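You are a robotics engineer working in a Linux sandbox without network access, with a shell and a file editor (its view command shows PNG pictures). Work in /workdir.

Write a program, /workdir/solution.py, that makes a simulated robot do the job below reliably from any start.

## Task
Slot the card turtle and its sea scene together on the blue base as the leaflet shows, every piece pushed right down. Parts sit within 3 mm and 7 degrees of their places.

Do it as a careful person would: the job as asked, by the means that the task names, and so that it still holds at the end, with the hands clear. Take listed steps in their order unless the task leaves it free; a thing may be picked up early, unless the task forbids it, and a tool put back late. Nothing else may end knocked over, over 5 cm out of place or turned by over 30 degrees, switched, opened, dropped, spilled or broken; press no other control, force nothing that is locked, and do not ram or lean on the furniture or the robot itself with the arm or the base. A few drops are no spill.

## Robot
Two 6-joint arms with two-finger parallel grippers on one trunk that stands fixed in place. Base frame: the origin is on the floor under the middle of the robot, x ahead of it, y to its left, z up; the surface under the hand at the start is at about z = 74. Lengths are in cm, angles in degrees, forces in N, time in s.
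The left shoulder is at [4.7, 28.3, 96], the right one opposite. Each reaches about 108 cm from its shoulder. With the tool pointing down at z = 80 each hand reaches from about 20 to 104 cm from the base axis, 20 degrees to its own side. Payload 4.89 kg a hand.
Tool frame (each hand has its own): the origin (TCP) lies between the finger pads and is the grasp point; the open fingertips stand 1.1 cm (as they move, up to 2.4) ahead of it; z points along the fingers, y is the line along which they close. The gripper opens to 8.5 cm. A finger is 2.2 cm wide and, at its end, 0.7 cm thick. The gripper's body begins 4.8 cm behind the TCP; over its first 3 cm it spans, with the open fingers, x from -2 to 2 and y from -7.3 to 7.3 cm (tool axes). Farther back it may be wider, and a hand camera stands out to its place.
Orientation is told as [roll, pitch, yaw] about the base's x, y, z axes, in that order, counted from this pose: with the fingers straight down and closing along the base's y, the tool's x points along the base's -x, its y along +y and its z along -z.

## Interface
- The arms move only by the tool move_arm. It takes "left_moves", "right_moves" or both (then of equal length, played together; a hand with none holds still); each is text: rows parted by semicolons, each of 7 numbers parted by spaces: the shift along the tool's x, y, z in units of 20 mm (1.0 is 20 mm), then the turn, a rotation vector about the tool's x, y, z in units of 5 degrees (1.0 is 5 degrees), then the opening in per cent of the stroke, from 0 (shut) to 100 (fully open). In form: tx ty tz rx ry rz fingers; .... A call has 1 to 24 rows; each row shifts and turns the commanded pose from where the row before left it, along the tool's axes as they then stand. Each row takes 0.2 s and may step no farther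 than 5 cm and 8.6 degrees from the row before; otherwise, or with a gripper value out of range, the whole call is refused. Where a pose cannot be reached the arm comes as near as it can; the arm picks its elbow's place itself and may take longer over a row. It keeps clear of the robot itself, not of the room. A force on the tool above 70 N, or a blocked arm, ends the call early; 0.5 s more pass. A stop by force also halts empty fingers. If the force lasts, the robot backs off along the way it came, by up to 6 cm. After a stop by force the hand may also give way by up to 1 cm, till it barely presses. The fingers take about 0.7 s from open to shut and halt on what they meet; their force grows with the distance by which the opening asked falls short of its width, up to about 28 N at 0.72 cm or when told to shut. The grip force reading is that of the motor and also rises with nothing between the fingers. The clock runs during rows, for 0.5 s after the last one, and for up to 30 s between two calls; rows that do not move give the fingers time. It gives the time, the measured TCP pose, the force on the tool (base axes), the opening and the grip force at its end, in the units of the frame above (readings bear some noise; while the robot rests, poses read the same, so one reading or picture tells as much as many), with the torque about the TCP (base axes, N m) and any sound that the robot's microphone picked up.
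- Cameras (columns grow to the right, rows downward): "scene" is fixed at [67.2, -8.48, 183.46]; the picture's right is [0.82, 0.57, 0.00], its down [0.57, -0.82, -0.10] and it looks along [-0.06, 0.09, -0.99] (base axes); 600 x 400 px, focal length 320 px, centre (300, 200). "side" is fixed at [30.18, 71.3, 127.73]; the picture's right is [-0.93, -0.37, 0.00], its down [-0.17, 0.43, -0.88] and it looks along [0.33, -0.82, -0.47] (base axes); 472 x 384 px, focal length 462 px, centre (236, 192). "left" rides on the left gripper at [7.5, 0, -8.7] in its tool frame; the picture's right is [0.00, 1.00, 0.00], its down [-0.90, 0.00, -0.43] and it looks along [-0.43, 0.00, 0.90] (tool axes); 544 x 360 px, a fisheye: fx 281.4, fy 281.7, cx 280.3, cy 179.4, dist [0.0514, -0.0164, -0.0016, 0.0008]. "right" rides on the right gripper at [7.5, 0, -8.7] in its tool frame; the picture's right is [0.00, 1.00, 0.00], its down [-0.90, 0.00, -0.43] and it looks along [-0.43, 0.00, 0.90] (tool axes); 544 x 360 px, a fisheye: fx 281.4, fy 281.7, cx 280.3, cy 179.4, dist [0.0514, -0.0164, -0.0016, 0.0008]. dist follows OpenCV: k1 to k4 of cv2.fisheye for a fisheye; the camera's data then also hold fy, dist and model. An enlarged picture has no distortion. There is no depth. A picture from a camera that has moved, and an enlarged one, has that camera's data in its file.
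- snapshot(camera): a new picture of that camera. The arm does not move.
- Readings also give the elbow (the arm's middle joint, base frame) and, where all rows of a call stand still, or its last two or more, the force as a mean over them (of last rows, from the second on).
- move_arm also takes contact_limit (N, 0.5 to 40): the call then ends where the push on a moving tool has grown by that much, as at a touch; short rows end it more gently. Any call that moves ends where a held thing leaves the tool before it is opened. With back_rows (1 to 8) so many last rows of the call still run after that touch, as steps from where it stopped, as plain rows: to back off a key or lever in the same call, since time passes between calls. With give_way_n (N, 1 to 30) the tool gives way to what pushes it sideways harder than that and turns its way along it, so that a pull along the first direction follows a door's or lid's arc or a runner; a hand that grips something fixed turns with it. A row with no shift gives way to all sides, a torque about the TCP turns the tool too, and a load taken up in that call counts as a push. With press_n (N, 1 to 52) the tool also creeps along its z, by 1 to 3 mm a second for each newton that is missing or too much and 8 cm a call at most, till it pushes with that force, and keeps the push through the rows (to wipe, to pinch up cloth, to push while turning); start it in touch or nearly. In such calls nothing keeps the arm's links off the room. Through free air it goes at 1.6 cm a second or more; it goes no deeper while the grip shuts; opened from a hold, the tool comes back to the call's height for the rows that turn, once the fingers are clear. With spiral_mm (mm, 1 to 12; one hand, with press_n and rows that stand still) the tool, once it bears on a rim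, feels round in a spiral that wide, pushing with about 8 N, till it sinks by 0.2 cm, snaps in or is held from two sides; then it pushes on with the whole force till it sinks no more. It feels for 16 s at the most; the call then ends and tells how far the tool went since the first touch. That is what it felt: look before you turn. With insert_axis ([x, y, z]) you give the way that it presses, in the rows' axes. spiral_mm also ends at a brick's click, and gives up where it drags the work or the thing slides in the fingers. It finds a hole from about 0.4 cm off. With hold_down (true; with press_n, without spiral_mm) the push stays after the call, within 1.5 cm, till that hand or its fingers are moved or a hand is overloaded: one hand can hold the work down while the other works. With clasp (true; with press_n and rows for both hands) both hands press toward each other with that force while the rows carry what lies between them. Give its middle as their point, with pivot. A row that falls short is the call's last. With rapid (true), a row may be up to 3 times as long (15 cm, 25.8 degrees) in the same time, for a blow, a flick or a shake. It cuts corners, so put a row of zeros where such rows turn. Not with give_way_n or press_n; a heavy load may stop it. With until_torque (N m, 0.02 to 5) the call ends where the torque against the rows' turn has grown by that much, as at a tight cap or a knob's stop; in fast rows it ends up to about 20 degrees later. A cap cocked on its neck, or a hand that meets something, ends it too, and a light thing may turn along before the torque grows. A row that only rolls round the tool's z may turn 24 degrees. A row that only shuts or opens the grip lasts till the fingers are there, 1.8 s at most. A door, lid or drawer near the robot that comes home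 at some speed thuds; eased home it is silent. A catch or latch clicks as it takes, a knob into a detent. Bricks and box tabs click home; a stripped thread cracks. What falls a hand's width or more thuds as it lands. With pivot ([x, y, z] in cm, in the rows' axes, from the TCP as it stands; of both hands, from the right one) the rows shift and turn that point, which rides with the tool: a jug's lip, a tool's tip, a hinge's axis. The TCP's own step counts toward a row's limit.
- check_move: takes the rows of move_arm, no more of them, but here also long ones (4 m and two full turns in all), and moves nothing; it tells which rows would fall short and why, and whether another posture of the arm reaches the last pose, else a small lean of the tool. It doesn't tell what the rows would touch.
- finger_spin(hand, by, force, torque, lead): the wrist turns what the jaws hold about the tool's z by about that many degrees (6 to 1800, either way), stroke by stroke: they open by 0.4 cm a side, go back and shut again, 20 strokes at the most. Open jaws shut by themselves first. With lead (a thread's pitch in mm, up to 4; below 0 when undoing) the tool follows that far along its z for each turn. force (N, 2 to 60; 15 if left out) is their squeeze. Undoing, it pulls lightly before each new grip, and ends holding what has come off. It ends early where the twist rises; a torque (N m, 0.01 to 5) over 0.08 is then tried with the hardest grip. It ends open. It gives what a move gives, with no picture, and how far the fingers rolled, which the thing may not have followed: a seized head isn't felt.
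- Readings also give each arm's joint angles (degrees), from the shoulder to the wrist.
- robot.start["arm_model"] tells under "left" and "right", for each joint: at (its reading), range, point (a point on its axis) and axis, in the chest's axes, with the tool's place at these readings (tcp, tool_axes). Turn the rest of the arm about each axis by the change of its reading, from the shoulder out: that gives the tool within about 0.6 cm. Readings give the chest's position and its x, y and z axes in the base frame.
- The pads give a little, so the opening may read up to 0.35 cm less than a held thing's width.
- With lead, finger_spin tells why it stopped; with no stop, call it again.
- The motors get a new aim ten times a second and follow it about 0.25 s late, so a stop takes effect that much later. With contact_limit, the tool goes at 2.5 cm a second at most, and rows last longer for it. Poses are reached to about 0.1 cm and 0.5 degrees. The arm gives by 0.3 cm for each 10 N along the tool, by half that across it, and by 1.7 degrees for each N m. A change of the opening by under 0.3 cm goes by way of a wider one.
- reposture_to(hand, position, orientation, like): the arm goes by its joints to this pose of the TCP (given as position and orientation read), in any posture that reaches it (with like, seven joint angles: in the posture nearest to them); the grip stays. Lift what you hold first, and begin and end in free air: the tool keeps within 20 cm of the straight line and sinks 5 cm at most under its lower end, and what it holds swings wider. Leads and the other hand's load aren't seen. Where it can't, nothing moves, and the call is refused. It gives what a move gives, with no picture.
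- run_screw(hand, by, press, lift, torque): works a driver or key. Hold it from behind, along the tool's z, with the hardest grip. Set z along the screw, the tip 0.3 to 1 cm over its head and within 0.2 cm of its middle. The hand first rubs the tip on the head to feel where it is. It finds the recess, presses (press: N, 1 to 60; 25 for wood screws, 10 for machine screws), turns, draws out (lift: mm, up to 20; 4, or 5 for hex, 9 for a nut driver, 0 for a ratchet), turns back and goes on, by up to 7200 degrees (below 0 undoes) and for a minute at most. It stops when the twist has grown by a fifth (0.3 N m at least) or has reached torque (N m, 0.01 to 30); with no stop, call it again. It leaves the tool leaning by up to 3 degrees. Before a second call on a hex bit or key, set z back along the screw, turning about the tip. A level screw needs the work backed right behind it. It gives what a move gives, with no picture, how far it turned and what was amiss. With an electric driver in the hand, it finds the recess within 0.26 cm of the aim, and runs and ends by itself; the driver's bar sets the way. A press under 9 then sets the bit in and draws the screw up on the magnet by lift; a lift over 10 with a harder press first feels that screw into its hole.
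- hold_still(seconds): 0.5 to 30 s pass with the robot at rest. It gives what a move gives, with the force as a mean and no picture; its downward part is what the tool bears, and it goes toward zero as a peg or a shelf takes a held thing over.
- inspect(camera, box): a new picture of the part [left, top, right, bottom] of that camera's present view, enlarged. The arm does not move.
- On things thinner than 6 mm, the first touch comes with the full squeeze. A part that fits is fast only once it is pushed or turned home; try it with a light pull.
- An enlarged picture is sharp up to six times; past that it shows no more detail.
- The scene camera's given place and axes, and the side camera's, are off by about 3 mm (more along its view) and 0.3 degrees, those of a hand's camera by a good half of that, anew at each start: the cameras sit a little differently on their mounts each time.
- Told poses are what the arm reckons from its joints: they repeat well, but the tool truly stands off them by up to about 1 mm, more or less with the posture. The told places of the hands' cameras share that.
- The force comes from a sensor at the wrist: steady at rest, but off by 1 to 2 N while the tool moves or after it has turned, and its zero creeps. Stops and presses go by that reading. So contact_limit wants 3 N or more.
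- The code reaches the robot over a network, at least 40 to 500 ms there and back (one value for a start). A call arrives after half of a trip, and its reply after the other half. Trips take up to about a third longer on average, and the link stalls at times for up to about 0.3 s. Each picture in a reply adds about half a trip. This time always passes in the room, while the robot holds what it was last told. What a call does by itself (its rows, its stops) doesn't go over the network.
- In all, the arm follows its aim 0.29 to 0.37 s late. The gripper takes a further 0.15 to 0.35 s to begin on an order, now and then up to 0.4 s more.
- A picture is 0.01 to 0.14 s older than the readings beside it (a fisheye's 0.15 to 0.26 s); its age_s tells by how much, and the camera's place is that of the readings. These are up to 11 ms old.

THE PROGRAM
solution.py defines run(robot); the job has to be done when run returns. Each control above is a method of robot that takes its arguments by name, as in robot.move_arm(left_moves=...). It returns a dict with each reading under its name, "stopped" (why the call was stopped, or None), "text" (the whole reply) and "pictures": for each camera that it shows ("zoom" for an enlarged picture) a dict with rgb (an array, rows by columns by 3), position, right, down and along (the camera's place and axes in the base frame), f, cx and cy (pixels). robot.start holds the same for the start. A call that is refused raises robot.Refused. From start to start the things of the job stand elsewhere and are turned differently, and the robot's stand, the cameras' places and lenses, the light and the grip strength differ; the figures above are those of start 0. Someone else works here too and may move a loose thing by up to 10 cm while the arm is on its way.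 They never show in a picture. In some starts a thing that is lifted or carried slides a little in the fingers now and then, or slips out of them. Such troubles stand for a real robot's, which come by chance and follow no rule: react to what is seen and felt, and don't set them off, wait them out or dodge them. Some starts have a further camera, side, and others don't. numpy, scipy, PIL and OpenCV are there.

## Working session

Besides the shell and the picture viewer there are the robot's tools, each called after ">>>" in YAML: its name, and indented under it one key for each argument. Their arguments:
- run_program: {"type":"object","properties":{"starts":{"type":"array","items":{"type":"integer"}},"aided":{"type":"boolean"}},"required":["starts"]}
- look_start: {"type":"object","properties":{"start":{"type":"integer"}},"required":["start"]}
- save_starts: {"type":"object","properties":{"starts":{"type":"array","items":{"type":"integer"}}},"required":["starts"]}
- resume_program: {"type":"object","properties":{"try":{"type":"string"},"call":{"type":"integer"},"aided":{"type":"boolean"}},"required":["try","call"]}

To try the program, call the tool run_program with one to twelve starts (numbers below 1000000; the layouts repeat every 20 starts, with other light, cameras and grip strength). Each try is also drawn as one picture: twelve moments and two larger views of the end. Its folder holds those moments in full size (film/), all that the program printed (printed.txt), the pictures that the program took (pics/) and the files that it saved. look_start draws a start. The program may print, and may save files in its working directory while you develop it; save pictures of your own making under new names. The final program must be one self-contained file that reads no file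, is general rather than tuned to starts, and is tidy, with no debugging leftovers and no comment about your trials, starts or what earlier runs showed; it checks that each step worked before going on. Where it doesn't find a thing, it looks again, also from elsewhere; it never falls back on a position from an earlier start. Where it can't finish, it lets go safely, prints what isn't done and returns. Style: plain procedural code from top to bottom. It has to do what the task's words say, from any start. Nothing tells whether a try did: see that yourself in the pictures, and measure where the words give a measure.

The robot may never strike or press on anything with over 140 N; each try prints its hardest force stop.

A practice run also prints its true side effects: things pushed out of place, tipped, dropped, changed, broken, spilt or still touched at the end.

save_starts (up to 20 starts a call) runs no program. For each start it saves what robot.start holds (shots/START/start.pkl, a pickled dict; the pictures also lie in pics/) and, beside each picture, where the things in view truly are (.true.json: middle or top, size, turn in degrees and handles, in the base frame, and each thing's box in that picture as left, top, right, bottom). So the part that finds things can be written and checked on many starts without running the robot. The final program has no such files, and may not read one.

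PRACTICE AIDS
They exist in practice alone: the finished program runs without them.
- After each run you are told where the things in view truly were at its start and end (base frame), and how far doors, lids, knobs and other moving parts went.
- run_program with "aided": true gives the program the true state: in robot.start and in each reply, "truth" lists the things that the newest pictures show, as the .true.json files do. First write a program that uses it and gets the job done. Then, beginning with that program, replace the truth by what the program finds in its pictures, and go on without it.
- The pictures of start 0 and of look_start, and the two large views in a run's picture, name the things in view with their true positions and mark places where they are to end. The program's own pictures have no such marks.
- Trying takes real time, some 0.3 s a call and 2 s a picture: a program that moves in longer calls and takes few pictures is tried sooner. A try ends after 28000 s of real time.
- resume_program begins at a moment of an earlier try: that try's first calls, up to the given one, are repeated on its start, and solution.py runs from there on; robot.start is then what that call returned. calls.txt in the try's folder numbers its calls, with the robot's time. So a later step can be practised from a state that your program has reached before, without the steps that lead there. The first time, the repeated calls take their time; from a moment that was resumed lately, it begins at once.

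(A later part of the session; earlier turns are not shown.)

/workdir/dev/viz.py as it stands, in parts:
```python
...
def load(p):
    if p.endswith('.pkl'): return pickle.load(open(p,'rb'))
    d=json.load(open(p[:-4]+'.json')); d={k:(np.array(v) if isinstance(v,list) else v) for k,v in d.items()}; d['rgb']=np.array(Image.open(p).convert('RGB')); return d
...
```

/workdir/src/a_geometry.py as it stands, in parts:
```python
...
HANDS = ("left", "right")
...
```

```bash
cd /workdir && cat src/e_vision.py dev/common.py dev/data.py dev/e4.py
```

```text
# ---------------------------------------------------------------- recognising the pieces

BASE_BLUE = (92, 152, 198)  # every picture is balanced so that the base has this colour
# Hues as (log red/green, log blue/yellow). Paler prints on a piece count as no colour in particular.
HUES = [
    ("teal", -0.82, 0.37), ("green", -0.57, -0.33), ("lime", -0.29, -0.54), ("lime", -0.31, -0.38),
    ("yellow", 0.1, -1.05), ("orange", 0.45, -0.97), ("brown", 0.34, -0.45), ("red", 0.87, -0.5),
    ("pink", 0.4, -0.04), ("purple", 0.29, 0.4), ("white", -0.02, 0), ("wood", 0.11, -0.3), ("wood", 0.17, -0.42),
    ("blue", -0.47, 0.48), ("blue", -0.6, 0.58), ("pale", -0.55, 0.22), ("pale", -0.43, -0.5), ("pale", 0.04, -0.6),
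    ("pale", 0.26, -0.68), ("pale", 0.22, -0.5), ("pale", -0.7, 0.8),
]
COLOURS = ["dark"] + [hue[0] for hue in HUES]


def analyse(view, balance):
    """Adds to the view the colour of each pixel and a map of its thin dark lines."""
    level = np.log(cv2.GaussianBlur(np.float32(view.rgb), (0, 0), 0.9) * np.float32(balance) + 8)
    a, b = level[..., 0] - level[..., 1], level[..., 2] - level[..., :2].mean(-1)
    view.colour = 1 + np.argmin([(a - x) ** 2 + 0.5 * (b - y) ** 2 for _, x, y in HUES], 0)
    view.colour[(level.max(-1) < 3.7) | (has_colour(view, "white") & (level.mean(-1) < 4.75))] = 0
    grey = np.log(cv2.GaussianBlur(np.float32(view.rgb).max(-1), (0, 0), 0.7) + 8)
    darker = cv2.morphologyEx(grey, cv2.MORPH_BLACKHAT, cv2.getStructuringElement(cv2.MORPH_ELLIPSE, (7, 7)))
    view.lines = np.maximum(darker - 0.03, 0)


def has_colour(view, *names):
    return np.isin(COLOURS, names)[view.colour]


def silhouette(view, piece):
    """The pixels that a piece covers, with a little to spare."""
    mask = np.zeros(view.rgb.shape[:2], np.uint8)
    for face in (-CARD / 2, CARD / 2):
        corners = [np.int32(np.clip(project(view, place(piece.pose, piece.kind.outline + (0, 0, face))), -9000, 9000))]
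        cv2.fillPoly(mask, corners, 1)
        cv2.polylines(mask, corners, True, 1, 7)
    return mask > 0


def evidence(view, kind, others):
    """Maps, from blurred to sharp, of what speaks for the piece at each pixel.

    The layers are: its colour (+1) against the background (-1), its colour alone, and its printed lines.
    What the other known pieces cover counts neither way.
    """
    own = has_colour(view, kind.colour)
    background = has_colour(view, "wood", "blue", "white") & ~own
    near = cv2.dilate(np.uint8(own), np.ones((9, 9))) > 0
    lines = view.lines * near
    lines = np.minimum(lines / max(0.08, np.percentile(lines[near], 97) if near.any() else 0), 1.2)
    for piece in others:
        covered = silhouette(view, piece)
        background &= ~covered
        if piece.kind.colour == kind.colour or (piece.kind.colour, kind.colour) == ("green", "lime"):
            own &= ~covered
            lines = np.where(covered, lines / 2, lines)
    layers = np.float32(np.dstack([own * 1.0 - background, own, lines]))
    return [cv2.GaussianBlur(layers, (0, 0), blur) * np.float32([1, 1, gain]) for blur, gain in ((4, 2), (2, 1.5), (0.8, 1))]


def match(views, maps, sharpness, kind, poses, floor=-np.inf):
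    """For each of the poses, how well the piece's colour and its lines agree with the views."""
    points = np.float32(np.r_[kind.inside, kind.ring, kind.lines])
    parts = np.cumsum([len(kind.inside), len(kind.ring)])
    poses = np.float32(poses)
    where = points @ poses[:, :3, :3].transpose(0, 2, 1) + poses[:, None, :3, 3]
    shown = where[..., 2] > floor
    total = np.zeros((2, len(poses)))
    for view, layers in zip(views, maps):
        sight = view.pose[:3, 3] - where[:, :parts[0]].mean(1)
        facing = (sight * poses[:, :3, 2]).sum(1) / np.linalg.norm(sight, axis=1)
        face = np.float32(np.sign(facing) * CARD / 2)[:, None, None] * poses[:, None, :3, 2]
        seen = sample(layers[sharpness], project(view, where + face)) * shown[..., None]
        inside, ring, lines = np.split(seen, parts, 1)
        total += np.abs(facing) * [inside[..., 0].mean(1) - ring[..., 1].mean(1), lines[..., 2].mean(1)]
    return total / len(views)


def nudges(sixes):
    result = np.tile(np.eye(4), (len(sixes), 1, 1))
    result[:, :3, 3] = sixes[:, :3]
    result[:, :3, :3] = Rotation.from_rotvec(sixes[:, 3:], degrees=True).as_matrix()
    return result


def fit(views, maps, kind, guess, spread, pivot=(0, 0, 0), floor=-np.inf, rounds=(4, 4, 6), count=160):
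    """The pose near the guess that agrees best with the views, and its agreement.

    The spread tells how far off the guess may be along and about the piece's own axes at the pivot.
    """
    random = np.random.default_rng(0)
    before, after = guess @ shift(*pivot), shift(*-np.asarray(pivot, float))
    mean, scatter = np.zeros(6), np.eye(6)
    for sharpness in np.repeat([0, 1, 2], rounds):
        tries = np.r_[[mean], random.multivariate_normal(mean, scatter, count)]
        colour, lines = match(views, maps, sharpness, kind, before @ nudges(tries * spread) @ after, floor)
        best = tries[np.argsort(0.001 * (tries ** 2).sum(1) - colour - 1.5 * lines)[:count // 8]]
        scatter = 0.25 * scatter + 0.75 * (best - mean).T @ (best - mean) / len(best)
        mean = best.mean(0)
    result = before @ nudge(mean * spread) @ after
    colour, lines = match(views, maps, 2, kind, result[None], floor)[:, 0]
    return SimpleNamespace(kind=kind, pose=result, colour=colour, lines=lines, score=colour + 1.5 * lines)
import sys; sys.path.insert(0,'/workdir/dev')
from data import *
import glob as _g
for _f in sorted(_g.glob('/workdir/src/*.py')): exec(compile(open(_f).read(),_f,'exec'))
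P = [('long', 'left', 11.6, 32.9, 0, 0, 4.6, 0), ('short', 'left', 0, 32.7, -3, 0, 3.9, 0), ('short', 'right', 0, -32.7, 3, 0, 3.9, 0),
     ('large', 'left', 5.8, 32.7, 0, 0, 4.2, 1.5), ('medium', 'left', -5.8, 33.3, 0, 2.7, 3.9, 1.5), ('medium', 'right', -5.8, -32.3, 0, -2.7, 3.9, -1.5),
     ('small', 'left', -11.6, 32.3, 0, 5.4, 2.7, 1.5), ('small', 'right', -11.6, -31.9, 0, -5.4, 2.7, -1.5),
     ('head', 'left', 5.8, 21.25, 0, 10.1, 4.2, 0.4), ('tail', 'right', -11.6, -23.15, 0, -9.6, 0.9, 0),
     ('lflip', 'left', -5.8, 22.25, -7.3, 4.6, 1.7, 0), ('sflip', 'right', -5.8, -21.85, -7.3, -5.0, 1.1, 0),
     ('lflip', 'right', 5.8, -25.35, 7.3, 4.6, 1.7, 0), ('sflip', 'left', -11.6, 23.4, 7.3, -5.0, 1.1, 0),
     ('sign', 'right', 11.6, -32.9, 10.1, 0, 9.0, 0), ('weed', 'left', 11.6, 19.7, 10.1, 10.8, 6.8, 0), ('weed', 'right', 11.6, -22.3, 10.1, -10.8, 6.8, 0),
     ('star', 'left', 0, 20.85, -10.1, 10.8, 1.9, 0), ('coral', 'right', 5.8, -33.3, -10.1, -0.4, 2.0, 0), ('fish', 'right', 0, -20.9, -10.1, -10.6, 1.9, 0)]
LONG={'long':'long rib','short':'short rib','large':'large arch','medium':'medium arch','small':'small arch','head':'head','tail':'tail','lflip':'large flipper','sflip':'small flipper','sign':'sign','weed':'seaweed','star':'starfish','coral':'coral','fish':'fish'}
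def rack_pose(k):
    nm,h,rx,ry=P[k][:4]; return shift(-ry,rx,-1.0 if abs(P[k][7])>1 else 0)@turn('x',90)
def face(view,T,ur,vr,res,side=0.15):
    g=plane_grid(np.arange(*ur,res),np.arange(vr[1],vr[0],-res))+(0,0,side); return sample(view.rgb,project(view,place(T,g)))
def gridded(im,ur,vr,res):
    im=im.copy()
    for u in range(int(np.ceil(ur[0])),int(ur[1])+1):
        for v in range(int(np.ceil(vr[0])),int(vr[1])+1): cv2.circle(im,(int(round((u-ur[0])/res)),int(round((vr[1]-v)/res))),1,(255,0,255) if u and v else (255,255,255),-1)
    return im
def balanced(run):
    A=views(run)
    for h in HANDS:
        c=np.mean([np.median(sample(d['view'].rgb,project(d['view'],plane_grid(np.arange(-10,10,1.),np.arange(-9,9,1.)))).reshape(-1,3),0) for d in A if d['tag']=='cal' and d['hand']==h],0)
        for d in A:
            if d['hand']==h: d['balance']=np.array(BASE_BLUE)/c
    return A
def overlay(view,kind,T,im=None,col=(255,0,255)):
    im=view.rgb.copy() if im is None else im; side=np.sign(place(inverse(T),view.pose[:3,3])[2])*0.15
    for p in project(view,place(T,kind.lines+(0,0,side))): cv2.circle(im,(int(p[0]*16),int(p[1]*16)),12,col,-1,cv2.LINE_AA,4)
    cv2.polylines(im,[np.int32(project(view,place(T,kind.outline+(0,0,side)))*16)],True,(0,0,255),1,cv2.LINE_AA,4); return im
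def target_pose(k):
    nm,h,rx,ry,px,py,tip,off=P[k]; return shift(-py,px,0)@turn('z',90*(abs(off)>1))@UPRIGHT
PAL=dict(dark=(0,0,0),teal=(0,150,150),green=(0,110,0),lime=(150,230,60),yellow=(240,220,0),orange=(255,130,0),brown=(120,50,20),red=(255,0,0),pink=(255,130,200),purple=(130,0,220),white=(230,230,230),wood=(200,180,140),blue=(110,170,230),pale=(128,128,128))
def labelled(view): return np.uint8([PAL[c] for c in COLOURS])[view.colour]
import sys,pickle,glob,time,json
from PIL import Image
import cv2, numpy as np
from types import SimpleNamespace
np.set_printoptions(precision=2,suppress=True,linewidth=170)
def views(run,tag=''):
    out=[]
    for f in sorted(glob.glob(f'/workdir/runs/{run}/v*.pkl')):
        d=pickle.load(open(f,'rb'))
        if d['tag'].startswith(tag): d['view']=SimpleNamespace(**d['view']); d['run']=run; d['file']=f; out.append(d)
    return out
def sheet(ims,cols,size,name='a',labels=None):
    T=[]
    for i,im in enumerate(ims):
        s=size/max(im.shape[:2]); im=cv2.resize(im,None,fx=s,fy=s,interpolation=cv2.INTER_AREA); t=np.zeros((size,size,3),'uint8'); t[:im.shape[0],:im.shape[1]]=im[:size,:size]
        if labels: cv2.putText(t,labels[i],(3,14),0,0.45,(0,0,0),3); cv2.putText(t,labels[i],(3,14),0,0.45,(255,255,0),1)
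        T.append(t)
    while len(T)%cols: T.append(np.zeros((size,size,3),'uint8'))
    Image.fromarray(np.vstack([np.hstack(T[i:i+cols]) for i in range(0,len(T),cols)])).save(f'/workdir/pics/{name}.png')

import pickle, time
P = [('long', 'left', 11.6, 32.9, 0, 0, 4.6, 0), ('short', 'left', 0, 32.7, -3, 0, 3.9, 0), ('short', 'right', 0, -32.7, 3, 0, 3.9, 0),
     ('large', 'left', 5.8, 32.7, 0, 0, 4.2, 1.5), ('medium', 'left', -5.8, 33.3, 0, 2.7, 3.9, 1.5), ('medium', 'right', -5.8, -32.3, 0, -2.7, 3.9, -1.5),
     ('small', 'left', -11.6, 32.3, 0, 5.4, 2.7, 1.5), ('small', 'right', -11.6, -31.9, 0, -5.4, 2.7, -1.5),
     ('head', 'left', 5.8, 21.25, 0, 10.1, 4.2, 0.4), ('tail', 'right', -11.6, -23.15, 0, -9.6, 0.9, 0),
     ('lflip', 'left', -5.8, 22.25, -7.3, 4.6, 1.7, 0), ('sflip', 'right', -5.8, -21.85, -7.3, -5.0, 1.1, 0),
     ('lflip', 'right', 5.8, -25.35, 7.3, 4.6, 1.7, 0), ('sflip', 'left', -11.6, 23.4, 7.3, -5.0, 1.1, 0),
     ('sign', 'right', 11.6, -32.9, 10.1, 0, 9.0, 0), ('weed', 'left', 11.6, 19.7, 10.1, 10.8, 6.8, 0), ('weed', 'right', 11.6, -22.3, 10.1, -10.8, 6.8, 0),
     ('star', 'left', 0, 20.85, -10.1, 10.8, 1.9, 0), ('coral', 'right', 5.8, -33.3, -10.1, -0.4, 2.0, 0), ('fish', 'right', 0, -20.9, -10.1, -10.6, 1.9, 0)]
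def run(robot):
    np.set_printoptions(precision=2, suppress=True, linewidth=170); t0 = time.time()
    st = robot.start; G = globals(); log = []; tag = ['cal']
    job = SimpleNamespace(robot=robot, reading=st, base=dict.fromkeys(HANDS, turn('z', -90)), aim={h: told_pose(st, h) for h in HANDS}, opening=dict.fromkeys(HANDS, 100),
        mount={h: inverse(told_pose(st, h)) @ camera_pose(st['pictures'][h]) for h in HANDS}, mount_error=dict.fromkeys(HANDS, np.eye(4)))
    ph, dr, ins = photograph, drive, robot.inspect; last = {}
    def ins2(**k): last['r'] = ins(**k); return last['r']
    class Rb:
        def __getattr__(s, n): return ins2 if n == 'inspect' else getattr(robot, n)
    job.robot = Rb()
    def ph2(job, hand, pts):
        v = ph(job, hand, pts); d = dict(tag=tag[0], hand=hand, view=vars(v), tool={h: tool(job, h) for h in HANDS}, base=dict(job.base), err=dict(job.mount_error), truth=last['r'].get('truth'), reading={k: x for k, x in job.reading.items() if k not in ('pictures', 'truth')})
        pickle.dump(d, open('v%03d.pkl' % len(log), 'wb')); log.append(0); return v
    def dr2(job, hand, goals, **k):
        s = dr(job, hand, goals, **k)
        if goals:
            e = difference(goals[-1], tool(job, hand))
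            if (s and 'as was asked' not in s) or (not s and (np.abs(e[:3]).max() > 0.3 or np.abs(e[3:]).max() > 1)): print('!!', tag[0], hand, goals[-1][:3, 3], e, s, job.reading['t'])
        return s
    G['photograph'], G['drive'] = ph2, dr2
    find_base(job)
    park = lambda h: move(job, h, shift(30*SIDE[h], -10, 26) @ pointing_down(0))
    for h in HANDS:
        calibrate(job, h); park(h); print(h, job.base[h][:3, 3], difference(shift(*job.base[h][:3, 3]) @ turn('z', -90), job.base[h])[3:], difference(np.eye(4), job.mount_error[h]))
    for h in HANDS:
        for y in (-10, 0, 9):
            tag[0] = 'survey'; c = np.array([28*SIDE[h], y, 2]); move(job, h, viewpoint(job, h, c, 34, 0, 20), rest=2)
            photograph(job, h, box_around(c-[13, 3, 2], c+[13, 3, 2]))
    for k, (nm, h, rx, ry, px, py, tip, off) in enumerate(P):
        o = OTHER[h]; s = SIDE[h]; arch = abs(off) > 1; w = {'long': 8.5, 'short': 7.5, 'large': 6.5, 'medium': 6.5, 'small': 5, 'sign': 6}.get(nm, 4)
        try:
            c = np.array([-ry, rx, 0]); tag[0] = 'look %d %s' % (k, nm); top = tip+2.5
            move(job, h, viewpoint(job, h, c+[0, 0, top/2], 28, 0, 22, 12), opening=READY, rest=2); photograph(job, h, box_around(c-[w, 1.5, 0], c+[w, 1.5, top]))
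            g = shift(-ry-off, rx, tip+FINGERTIP) @ pointing_down(90*s); up = 8.5 if arch else 3.0
            q = shift(-py, -1.5, tip+1+FINGERTIP) @ pointing_down(0) if arch else shift(-py-off, px, tip+FINGERTIP) @ pointing_down(90*s)
            b = np.array([-py, px, 0]); tag[0] = 'obs %d %s' % (k, nm)
            move(job, o, viewpoint(job, o, b+[0, 0, up+tip/2], 34, -s*(75 if arch else 35), 20, -14), opening=100)
            move(job, h, shift(g[0, 3], g[1, 3], 17) @ pointing_down(90*s)); move(job, h, g)
            e0 = difference(g, tool(job, h)); f0 = np.array(job.reading[h+'_wrist_force'])
            move(job, h, opening=SHUT, rest=3); op = job.reading[h+'_opening']; f1 = np.array(job.reading[h+'_wrist_force'])-f0; gf = job.reading[h+'_grip_force']
            move(job, h, shift(0, 0, 2) @ g, step=1.0)
            Z = 11 if k < 15 else 8
            move(job, h, shift(0, 0, Z) @ g); move(job, h, shift(0, 0, Z) @ q); move(job, h, shift(0, 0, up) @ q, rest=2)
            ax = np.array([0.5, w, 0] if arch else [w, 0.5, 0]); photograph(job, o, box_around(b-ax+[0, 0, up-2], b+ax+[0, 0, up+top]))
            move(job, h, shift(0, 0, up-1.6) @ q) if not arch else None
            e1 = (tool(job, h) @ inverse(q))[:2, 3]; e1 = tool(job, h)[:2, 3]-q[:2, 3]
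            s1 = drive(job, h, [shift(0, 0, -0.1) @ q], step=0.4, contact_limit=5); d1 = tool(job, h)[2, 3]-q[2, 3]
            s2 = drive(job, h, [], rest=int(min(24, 6+max(d1, 0)/0.1)), press_n=8, give_way_n=2); d2 = tool(job, h)[:3, 3]-q[:3, 3]; a2 = difference(q, tool(job, h))[3:]
            if d2[2] > 0.3: s2 = drive(job, h, [], rest=24, press_n=8, give_way_n=2)
            d3 = tool(job, h)[2, 3]-q[2, 3]
            print(k, nm, op, gf, 'Fclose', f1, 'mouth', e1, 'touch %.2f' % d1, 'pressed', d2, a2, '%.2f' % d3, s2, job.reading[h+'_opening'], 't', job.reading['t'], round(time.time()-t0))
            drive(job, h, [shift(0, 0, 0.25) @ aim(job, h)]); move(job, h, opening=AJAR, rest=2)
            move(job, h, shift(0, 0, 18-aim(job, h)[2, 3]) @ aim(job, h)); tag[0] = 'set %d %s' % (k, nm)
            photograph(job, o, box_around(b-ax+[0, 0, -1], b+ax+[0, 0, top+1]))
        except Trouble as e:
            print('TROUBLE', k, nm, e, job.reading[h+'_opening'], tool(job, h)[:3, 3]); print([l for l in job.reading['text'].split('\n') if ':' not in l or not l.startswith(('left', 'right', 'chest', 't:'))])
            c = tool(job, h)[:3, 3]*[1, 1, 0]; tag[0] = 'trouble %d %s' % (k, nm)
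            drive(job, h, [shift(0, 0, 22-aim(job, h)[2, 3]) @ aim(job, h)]); drive(job, h, [viewpoint(job, h, c, 34, 0, 0, 10)], rest=2); photograph(job, h, box_around(c-[13, 13, 0], c+[13, 13, 0]))
    tag[0] = 'final'; park('left'); move(job, 'right', viewpoint(job, 'right', (0, 0, 3), 36, 0, 15), rest=2); photograph(job, 'right', box_around((-14, -12, 0), (14, 12, 8))); park('right')
    print('done', job.reading['t'], time.time()-t0)
```

```bash
cd /workdir && ls runs runs/011_start5 | head -60; ls pics; cat runs/011_start5/printed.txt | cut -c1-220 | head -60; cat dev/t_fit.py
```

```text
runs:
002_start1
003_start0
004_start0
005_start0
006_start0
007_start0
008_start0
009_start0
010_start1
010_start2
011_start10
011_start19
011_start3
011_start4
011_start5
011_start6
011_start7
011_start8

runs/011_start5:
calls.txt
film
film.png
pics
printed.txt
solution.py
v000.pkl
v001.pkl
v002.pkl
v003.pkl
v004.pkl
v005.pkl
v006.pkl
v007.pkl
v008.pkl
v009.pkl
v010.pkl
v011.pkl
v012.pkl
v013.pkl
v014.pkl
v015.pkl
v016.pkl
v017.pkl
v018.pkl
v019.pkl
v020.pkl
v021.pkl
v022.pkl
v023.pkl
v024.pkl
v025.pkl
v026.pkl
v027.pkl
v028.pkl
v029.pkl
v030.pkl
v031.pkl
v032.pkl
a.png
all_scene.png
b.png
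leaf.png
left_rack.png
right_rack.png
left [68.95 -3.   76.47] [0.02 0.   0.09] [-0.06 -0.04  0.43  0.09 -0.08 -0.11]
right [69.08 -2.97 76.28] [0.02 0.   0.03] [0.25 0.29 0.28 0.06 0.24 0.02]
0 long 0.32 20.1 Fclose [ 1.9  0.2 -0.4] mouth [ 0.05 -0.  ] touch 0.61 pressed [ 0.01  0.03 -0.03] [-0.18 -0.    0.29] -0.03 None 0.27 t 92.4 138
!! obs 0 long left [ 0.01  0.04 18.  ] [ 0.    0.    0.32  0.05  0.   -0.07] None 97.4
1 short 0.32 20.8 Fclose [ 2.6  0.9 -0.6] mouth [-0.    0.01] touch 0.46 pressed [-0.    0.03  0.46] [-0.18  0.1  -0.11] 0.46 None 0.27 t 130.4 212
2 short 0.27 20.5 Fclose [-2.1  0.7 -0.4] mouth [-0.06  0.03] touch 0.87 pressed [-0.01  0.05  0.05] [-1.22 -0.1  -0.07] 0.05 None 0.27 t 164.7 275
!! obs 2 short right [-0.01  3.03 18.  ] [ 0.02  0.    0.33 -0.32 -0.2  -0.  ] None 169.6
3 large 0.27 19.6 Fclose [ 1.  -0.4  0.1] mouth [-0.09 -0.07] touch 3.82 pressed [-0.04 -0.    3.77] [-0.2  -0.88  0.09] 3.77 None 0.32 t 206.4 357
!! obs 3 large left [-0.04 -1.5  18.  ] [ 0.02  0.03  0.34 -0.12  0.15  0.05] None 211.3
4 medium 0.32 19.9 Fclose [1.3 0.1 0.1] mouth [-0.01  0.08] touch 2.65 pressed [ 0.01  0.06 -0.02] [ 0.    0.62 -0.11] -0.02 None 0.32 t 242.0 435
5 medium 0.32 20.2 Fclose [0.1 0.1 0. ] mouth [ 0.01 -0.03] touch -0.03 pressed [-0.01  0.02 -0.04] [-0.1  -0.08 -0.17] -0.04 None 0.32 t 277.3 500
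6 small 0.32 20.4 Fclose [ 1.8  0.9 -0.3] mouth [-0.01  0.02] touch 0.07 pressed [0.02 0.06 0.07] [ 0.1   0.12 -0.31] 0.07 None 0.27 t 312.1 561
7 small 0.32 20.3 Fclose [0.5 0.5 0.2] mouth [0.05 0.02] touch 0.30 pressed [0.   0.03 0.11] [ 0.3  -1.48 -0.16] 0.11 None 0.32 t 347.6 624
8 head 0.27 20.4 Fclose [1.  0.2 0.1] mouth [ 0.01 -0.05] touch 0.48 pressed [-0.01  0.05 -0.13] [ 0.12 -0.   -0.31] -0.13 None 0.27 t 378.5 685
9 tail 0.27 20.5 Fclose [ 0.  -0.3 -0.6] mouth [0.02 0.02] touch 0.90 pressed [-0.03 -0.05 -0.  ] [0.08 0.   0.13] -0.00 None 0.27 t 411.1 750
10 lflip 0.27 20.1 Fclose [ 1.   0.4 -0.1] mouth [0.01 0.03] touch 0.59 pressed [-0.02  0.07 -0.03] [ 0.12  0.1  -0.01] -0.03 None 0.27 t 442.5 791
11 sflip 0.27 20.5 Fclose [-0.7 -1.  -0.4] mouth [0.01 0.02] touch 0.75 pressed [ 0.   -0.04 -0.07] [ 0.18 -0.2  -0.17] -0.07 None 0.27 t 476.0 832
12 lflip 0.27 20.1 Fclose [-2.2 -0.3 -0.1] mouth [ 0.04 -0.03] touch 0.75 pressed [ 0.04 -0.   -0.05] [-0.22  0.2   0.03] -0.05 None 0.27 t 509.2 871
!! obs 12 lflip right [-4.54  7.29 18.  ] [ 0.03  0.03  0.33 -0.02  0.02  0.  ] None 514.5
13 sflip 0.27 20.8 Fclose [2.4 0.4 0.6] mouth [-0.04  0.09] touch -0.04 pressed [-0.04  0.05 -0.04] [-0.18  0.1   0.19] -0.04 None 0.27 t 541.0 918
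14 sign 0.27 20.6 Fclose [-0.7 -0.1 -0.1] mouth [0.   0.03] touch 1.65 pressed [-0.03  0.04  1.64] [-0.32 -0.1   0.03] 1.63 None 0.27 t 581.5 999
!! obs 14 sign right [-0.02 10.14 18.  ] [-0.01  0.02  0.36 -0.02  0.02  0.02] None 586.3
15 weed 0.32 20.6 Fclose [ 0.7 -0.3  0.1] mouth [0.02 0.01] touch -0.07 pressed [ 0.03  0.08 -0.08] [-0.28  0.1  -0.21] -0.08 None 0.27 t 612.0 1050
16 weed 0.27 20.5 Fclose [-0.3  0.5 -0.4] mouth [0.   0.02] touch -0.10 pressed [ 0.01  0.02 -0.11] [-0.02 -0.2  -0.27] -0.11 None 0.27 t 641.5 1100
17 star 0.27 20.5 Fclose [ 0.9  0.  -0.3] mouth [-0.03 -0.03] touch -0.07 pressed [-0.02  0.06 -0.08] [-0.08 -0.   -0.01] -0.08 None 0.27 t 671.7 1155
18 coral 0.27 20.8 Fclose [-0.3  1.  -0.6] mouth [0.02 0.01] touch 0.77 pressed [ 0.03 -0.06 -0.05] [-0.12  0.4   0.33] -0.05 None 0.27 t 705.1 1213
!! obs 19 fish right [ 10.6 -10.1  12.3] [ 10.31 -10.14   0.16  -0.22  -0.1   -0.17] stopped in row 1 (right hand): the held thing left the tool; the commanded pose is now the measured one 727.7
TROUBLE 19 fish the right hand was stopped in row 1 (right hand): the held thing left the tool; the commanded pose is now the measured one 0.0 [20.91  0.04 12.14]
['stopped in row 1 (right hand): the held thing left the tool; the commanded pose is now the measured one']
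done 741.5 1262.2850465774536
exec(open('/workdir/dev/common.py').read())
np.set_printoptions(precision=2,suppress=True)
tab={}; ims=[]; t0=time.time(); n=0
for s in (5,6,7,8,10):
    for d in balanced(f'011_start{s}'):
        t=d['tag'].split(); v=d['view']
        if t[0]!=sys.argv[1]: continue
        k=int(t[1]); nm,h,rx,ry,px,py,tip,off=P[k]; kind=KINDS[LONG[nm]]; T=rack_pose(k); analyse(v,d['balance']); n+=1
        others=[SimpleNamespace(kind=KINDS[LONG[P[j][0]]],pose=target_pose(j) if j<k else rack_pose(j)) for j in range(20) if j!=k]
        if t[0]=='look':
            f=fit([v],[evidence(v,kind,others)],kind,T@shift(0.3,0,-0.3),(0.4,0,0.4,0,1,0),floor=0)
        elif t[0]=='obs':
            T=d['tool'][h]@inverse(shift(-ry-off,rx,tip+2.4)@pointing_down(90*SIDE[h]))@T
            f=fit([v],[evidence(v,kind,others)],kind,T,(0.4,0.8,0,0,0,6),pivot=(-off,tip+1,0))
        else:
            T=target_pose(k); f=fit([v],[evidence(v,kind,others)],kind,T,(0.2,0.4,0,2,0,2),floor=0)
        e=difference(T,f.pose); tab.setdefault((k,nm),[]).append(' '.join('%5.2f'%x for x in e[[0,2] if t[0]=='look' else [0,1]])+(' %4.1f'%e[3] if t[0]=='set' else '')+' %4.1f (%.2f %.2f)'%(e[4 if t[0]=='look' else 5],f.colour,f.lines))
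        if s==int(sys.argv[2]): ims.append(overlay(v,kind,f.pose)[::-1,::-1]); ims.append(labelled(v)[::-1,::-1])
for k in sorted(tab): print('%2d %-6s'%k,' | '.join(tab[k]))
print((time.time()-t0)/n); sheet(ims,8,220)
```

View /workdir/start0/pics/000_scene.png

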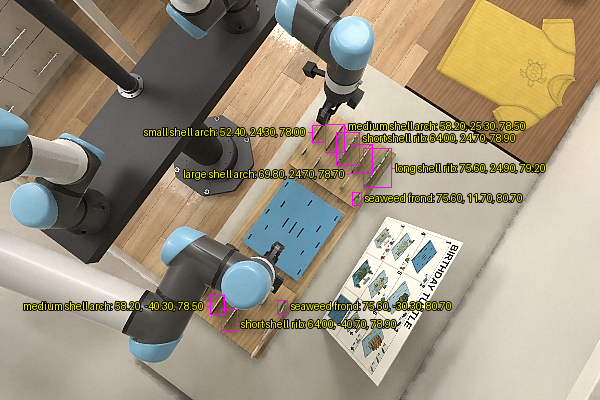

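View /workdir/pics/leaf.png

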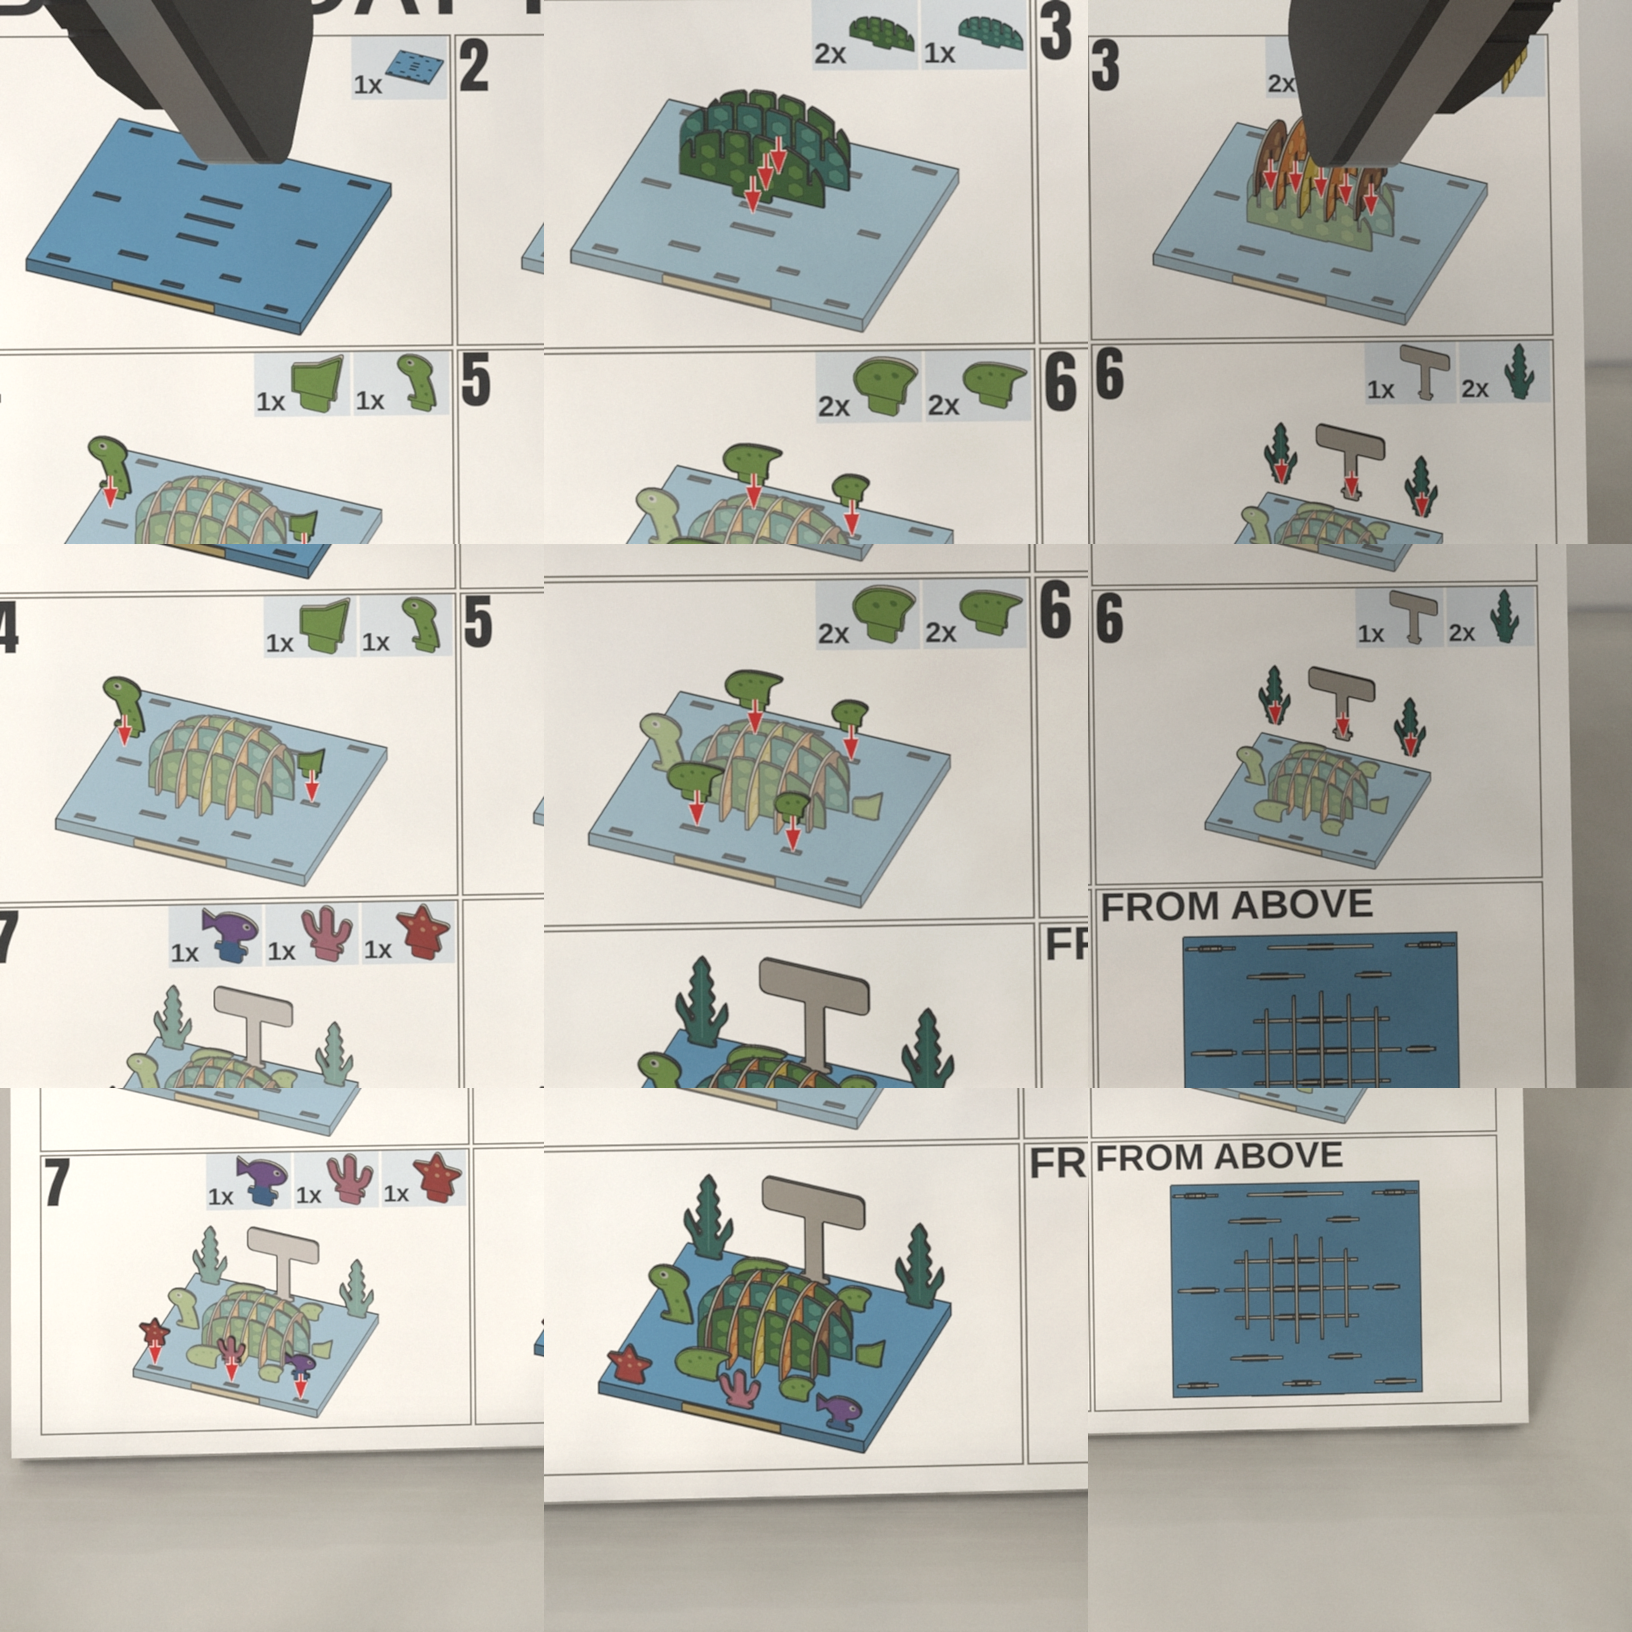

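View /workdir/runs/011_start5/film.png

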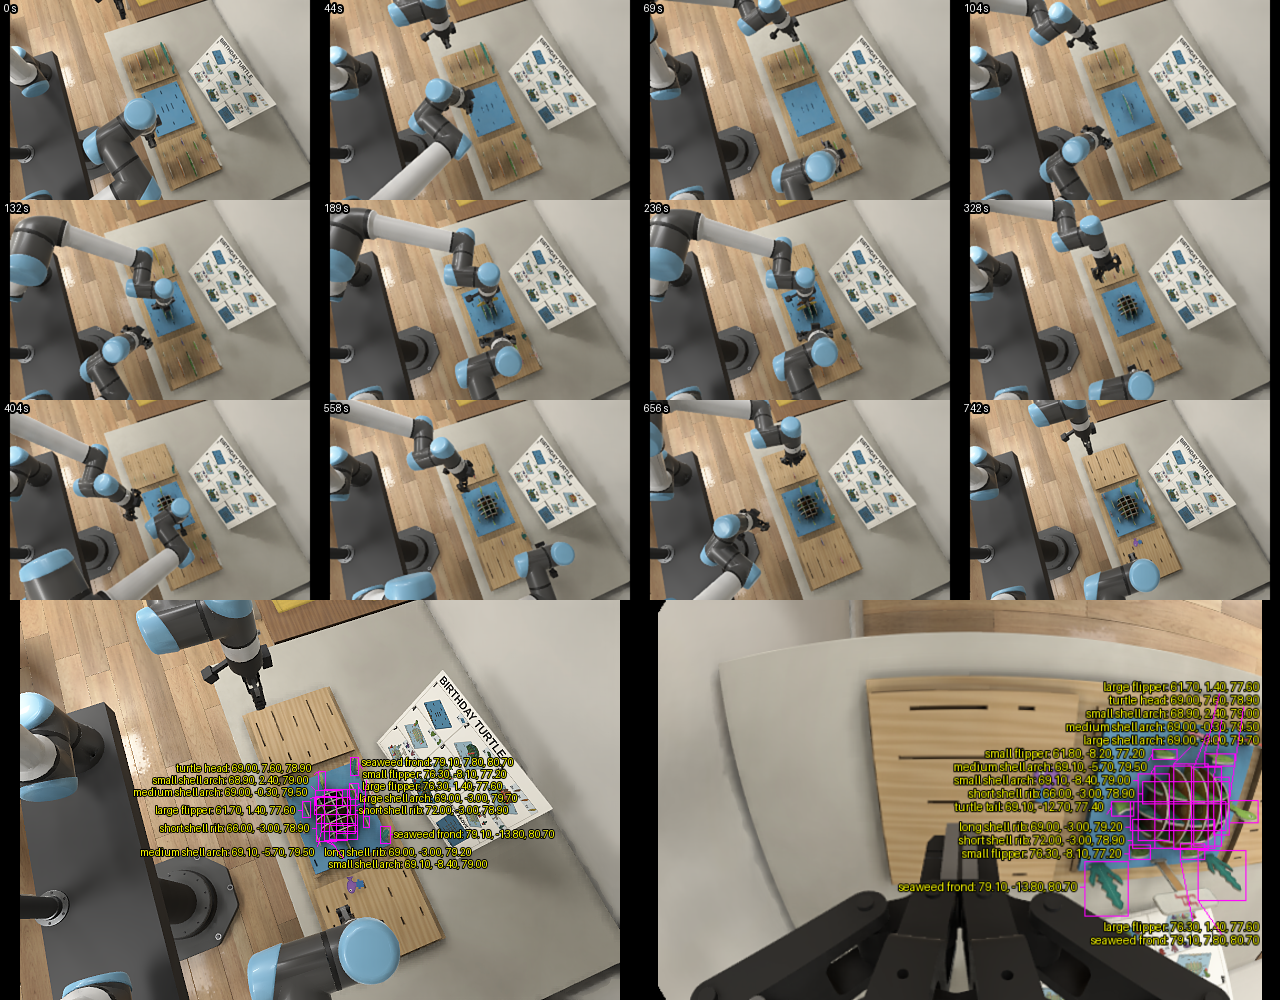

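```bash
cd /workdir && cat > dev/t_arm.py <<'E'
exec(open('/workdir/dev/common.py').read())
for s in (0,10,13):
    st=pickle.load(open(f'shots/{s}/start.pkl','rb'))
    if s==0:
        for h in HANDS: print(h, json.dumps(st['arm_model'][h],default=lambda a:np.round(a,2).tolist()))
        print([k for k in st if k not in('pictures',)])
    print(st['chest position'],st['chest axes'], [ (st['arm_model'][h]['joints'][0]['point'] if 'joints' in st['arm_model'][h] else None) for h in HANDS])
E
python dev/t_arm.py; python - <<'E'
import json,glob
for s in range(20):
    T={}
    for f in glob.glob(f'/workdir/shots/{s}/pics/*.true.json'):
        d=json.load(open(f)); d=d if isinstance(d,list) else d.get('things',d)
        for t in d: T.setdefault(t['name'],t)
    t=T.get('long shell rib'); print(s,[round(a-b,1) for a,b in zip(t['middle'][:2],(11.6,32.9))] if t else None,end='; ')
E
```

```text
left {"at": [5.35, 4.68, 0.0, 100.11, 104.79, 89.99, 5.38], "range": [[-170.0, 170.0], [-95.0, 112.0], [0.0, 0.0], [2.0, 164.0], [-66.0, 273.0], [-170.0, 170.0], [-175.0, 175.0]], "point": [[6.0, 42.0, 0.0], [4.71, 28.26, 0.0], [4.71, 28.26, 0.0], [9.39, 40.98, 42.36], [47.12, 37.44, 32.35], [45.94, 24.8, 32.35], [55.89, 23.86, 22.35]], "axis": [[0.0, 0.0, -1.0], [0.0933, 0.9956, 0.0], [0.0, 0.0, 0.0], [0.0933, 0.9956, 0.0], [-0.0933, -0.9956, 0.0], [0.9956, -0.0933, 0.0], [0.0, 0.0002, 1.0]], "slides": [false, false, false, false, false, false, false], "tcp": [55.89, 23.86, 8.15], "tool_axes": [[-1.0, -0.0005, 0.0], [-0.0005, 1.0, -0.0002], [0.0, -0.0002, -1.0]]}
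right {"at": [7.99, 18.16, 0.0, 86.24, 104.37, 89.98, 8.01], "range": [[-170.0, 170.0], [-95.0, 112.0], [0.0, 0.0], [2.0, 164.0], [-66.0, 273.0], [-170.0, 170.0], [-175.0, 175.0]], "point": [[6.0, -42.0, 0.0], [4.08, -28.33, 0.0], [4.08, -28.33, 0.0], [19.02, -39.46, 40.38], [56.62, -34.18, 30.64], [54.86, -21.61, 30.64], [64.75, -20.21, 20.63]], "axis": [[0.0, 0.0, 1.0], [-0.1391, 0.9903, 0.0], [0.0, 0.0, 0.0], [-0.1391, 0.9903, 0.0], [0.1391, -0.9903, 0.0], [-0.9903, -0.1391, 0.0005], [-0.0006, 0.0002, -1.0]], "slides": [false, false, false, false, false, false, false], "tcp": [64.74, -20.21, 6.43], "tool_axes": [[-1.0, 0.0003, 0.0006], [0.0003, 1.0, 0.0002], [-0.0006, 0.0002, -1.0]]}
['stopped', 'text', 't', 'left_position', 'left_orientation', 'left_wrist_force', 'left_moment', 'left_opening', 'left_grip_force', 'left_joint angles', 'left_elbow', 'right_position', 'right_orientation', 'right_wrist_force', 'right_moment', 'right_opening', 'right_grip_force', 'right_joint angles', 'right_elbow', 'chest position', 'chest axes', 'arm_model']
[0.01, 0.0, 96.01] [[1.0, 0.0, 0.0], [0.0, 1.0, 0.0], [0.0, 0.0, 1.0]] [None, None]
[0.0, 0.03, 96.0] [[1.0, 0.0004, 0.0], [-0.0004, 1.0, 0.0], [0.0, 0.0, 1.0]] [None, None]
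[0.01, -0.01, 96.0] [[1.0, 0.0, 0.0], [0.0, 1.0, 0.0], [0.0, 0.0, 1.0]] [None, None]Traceback (most recent call last):
  File "<stdin>", line 7, in <module>
KeyError: 'middle'
```

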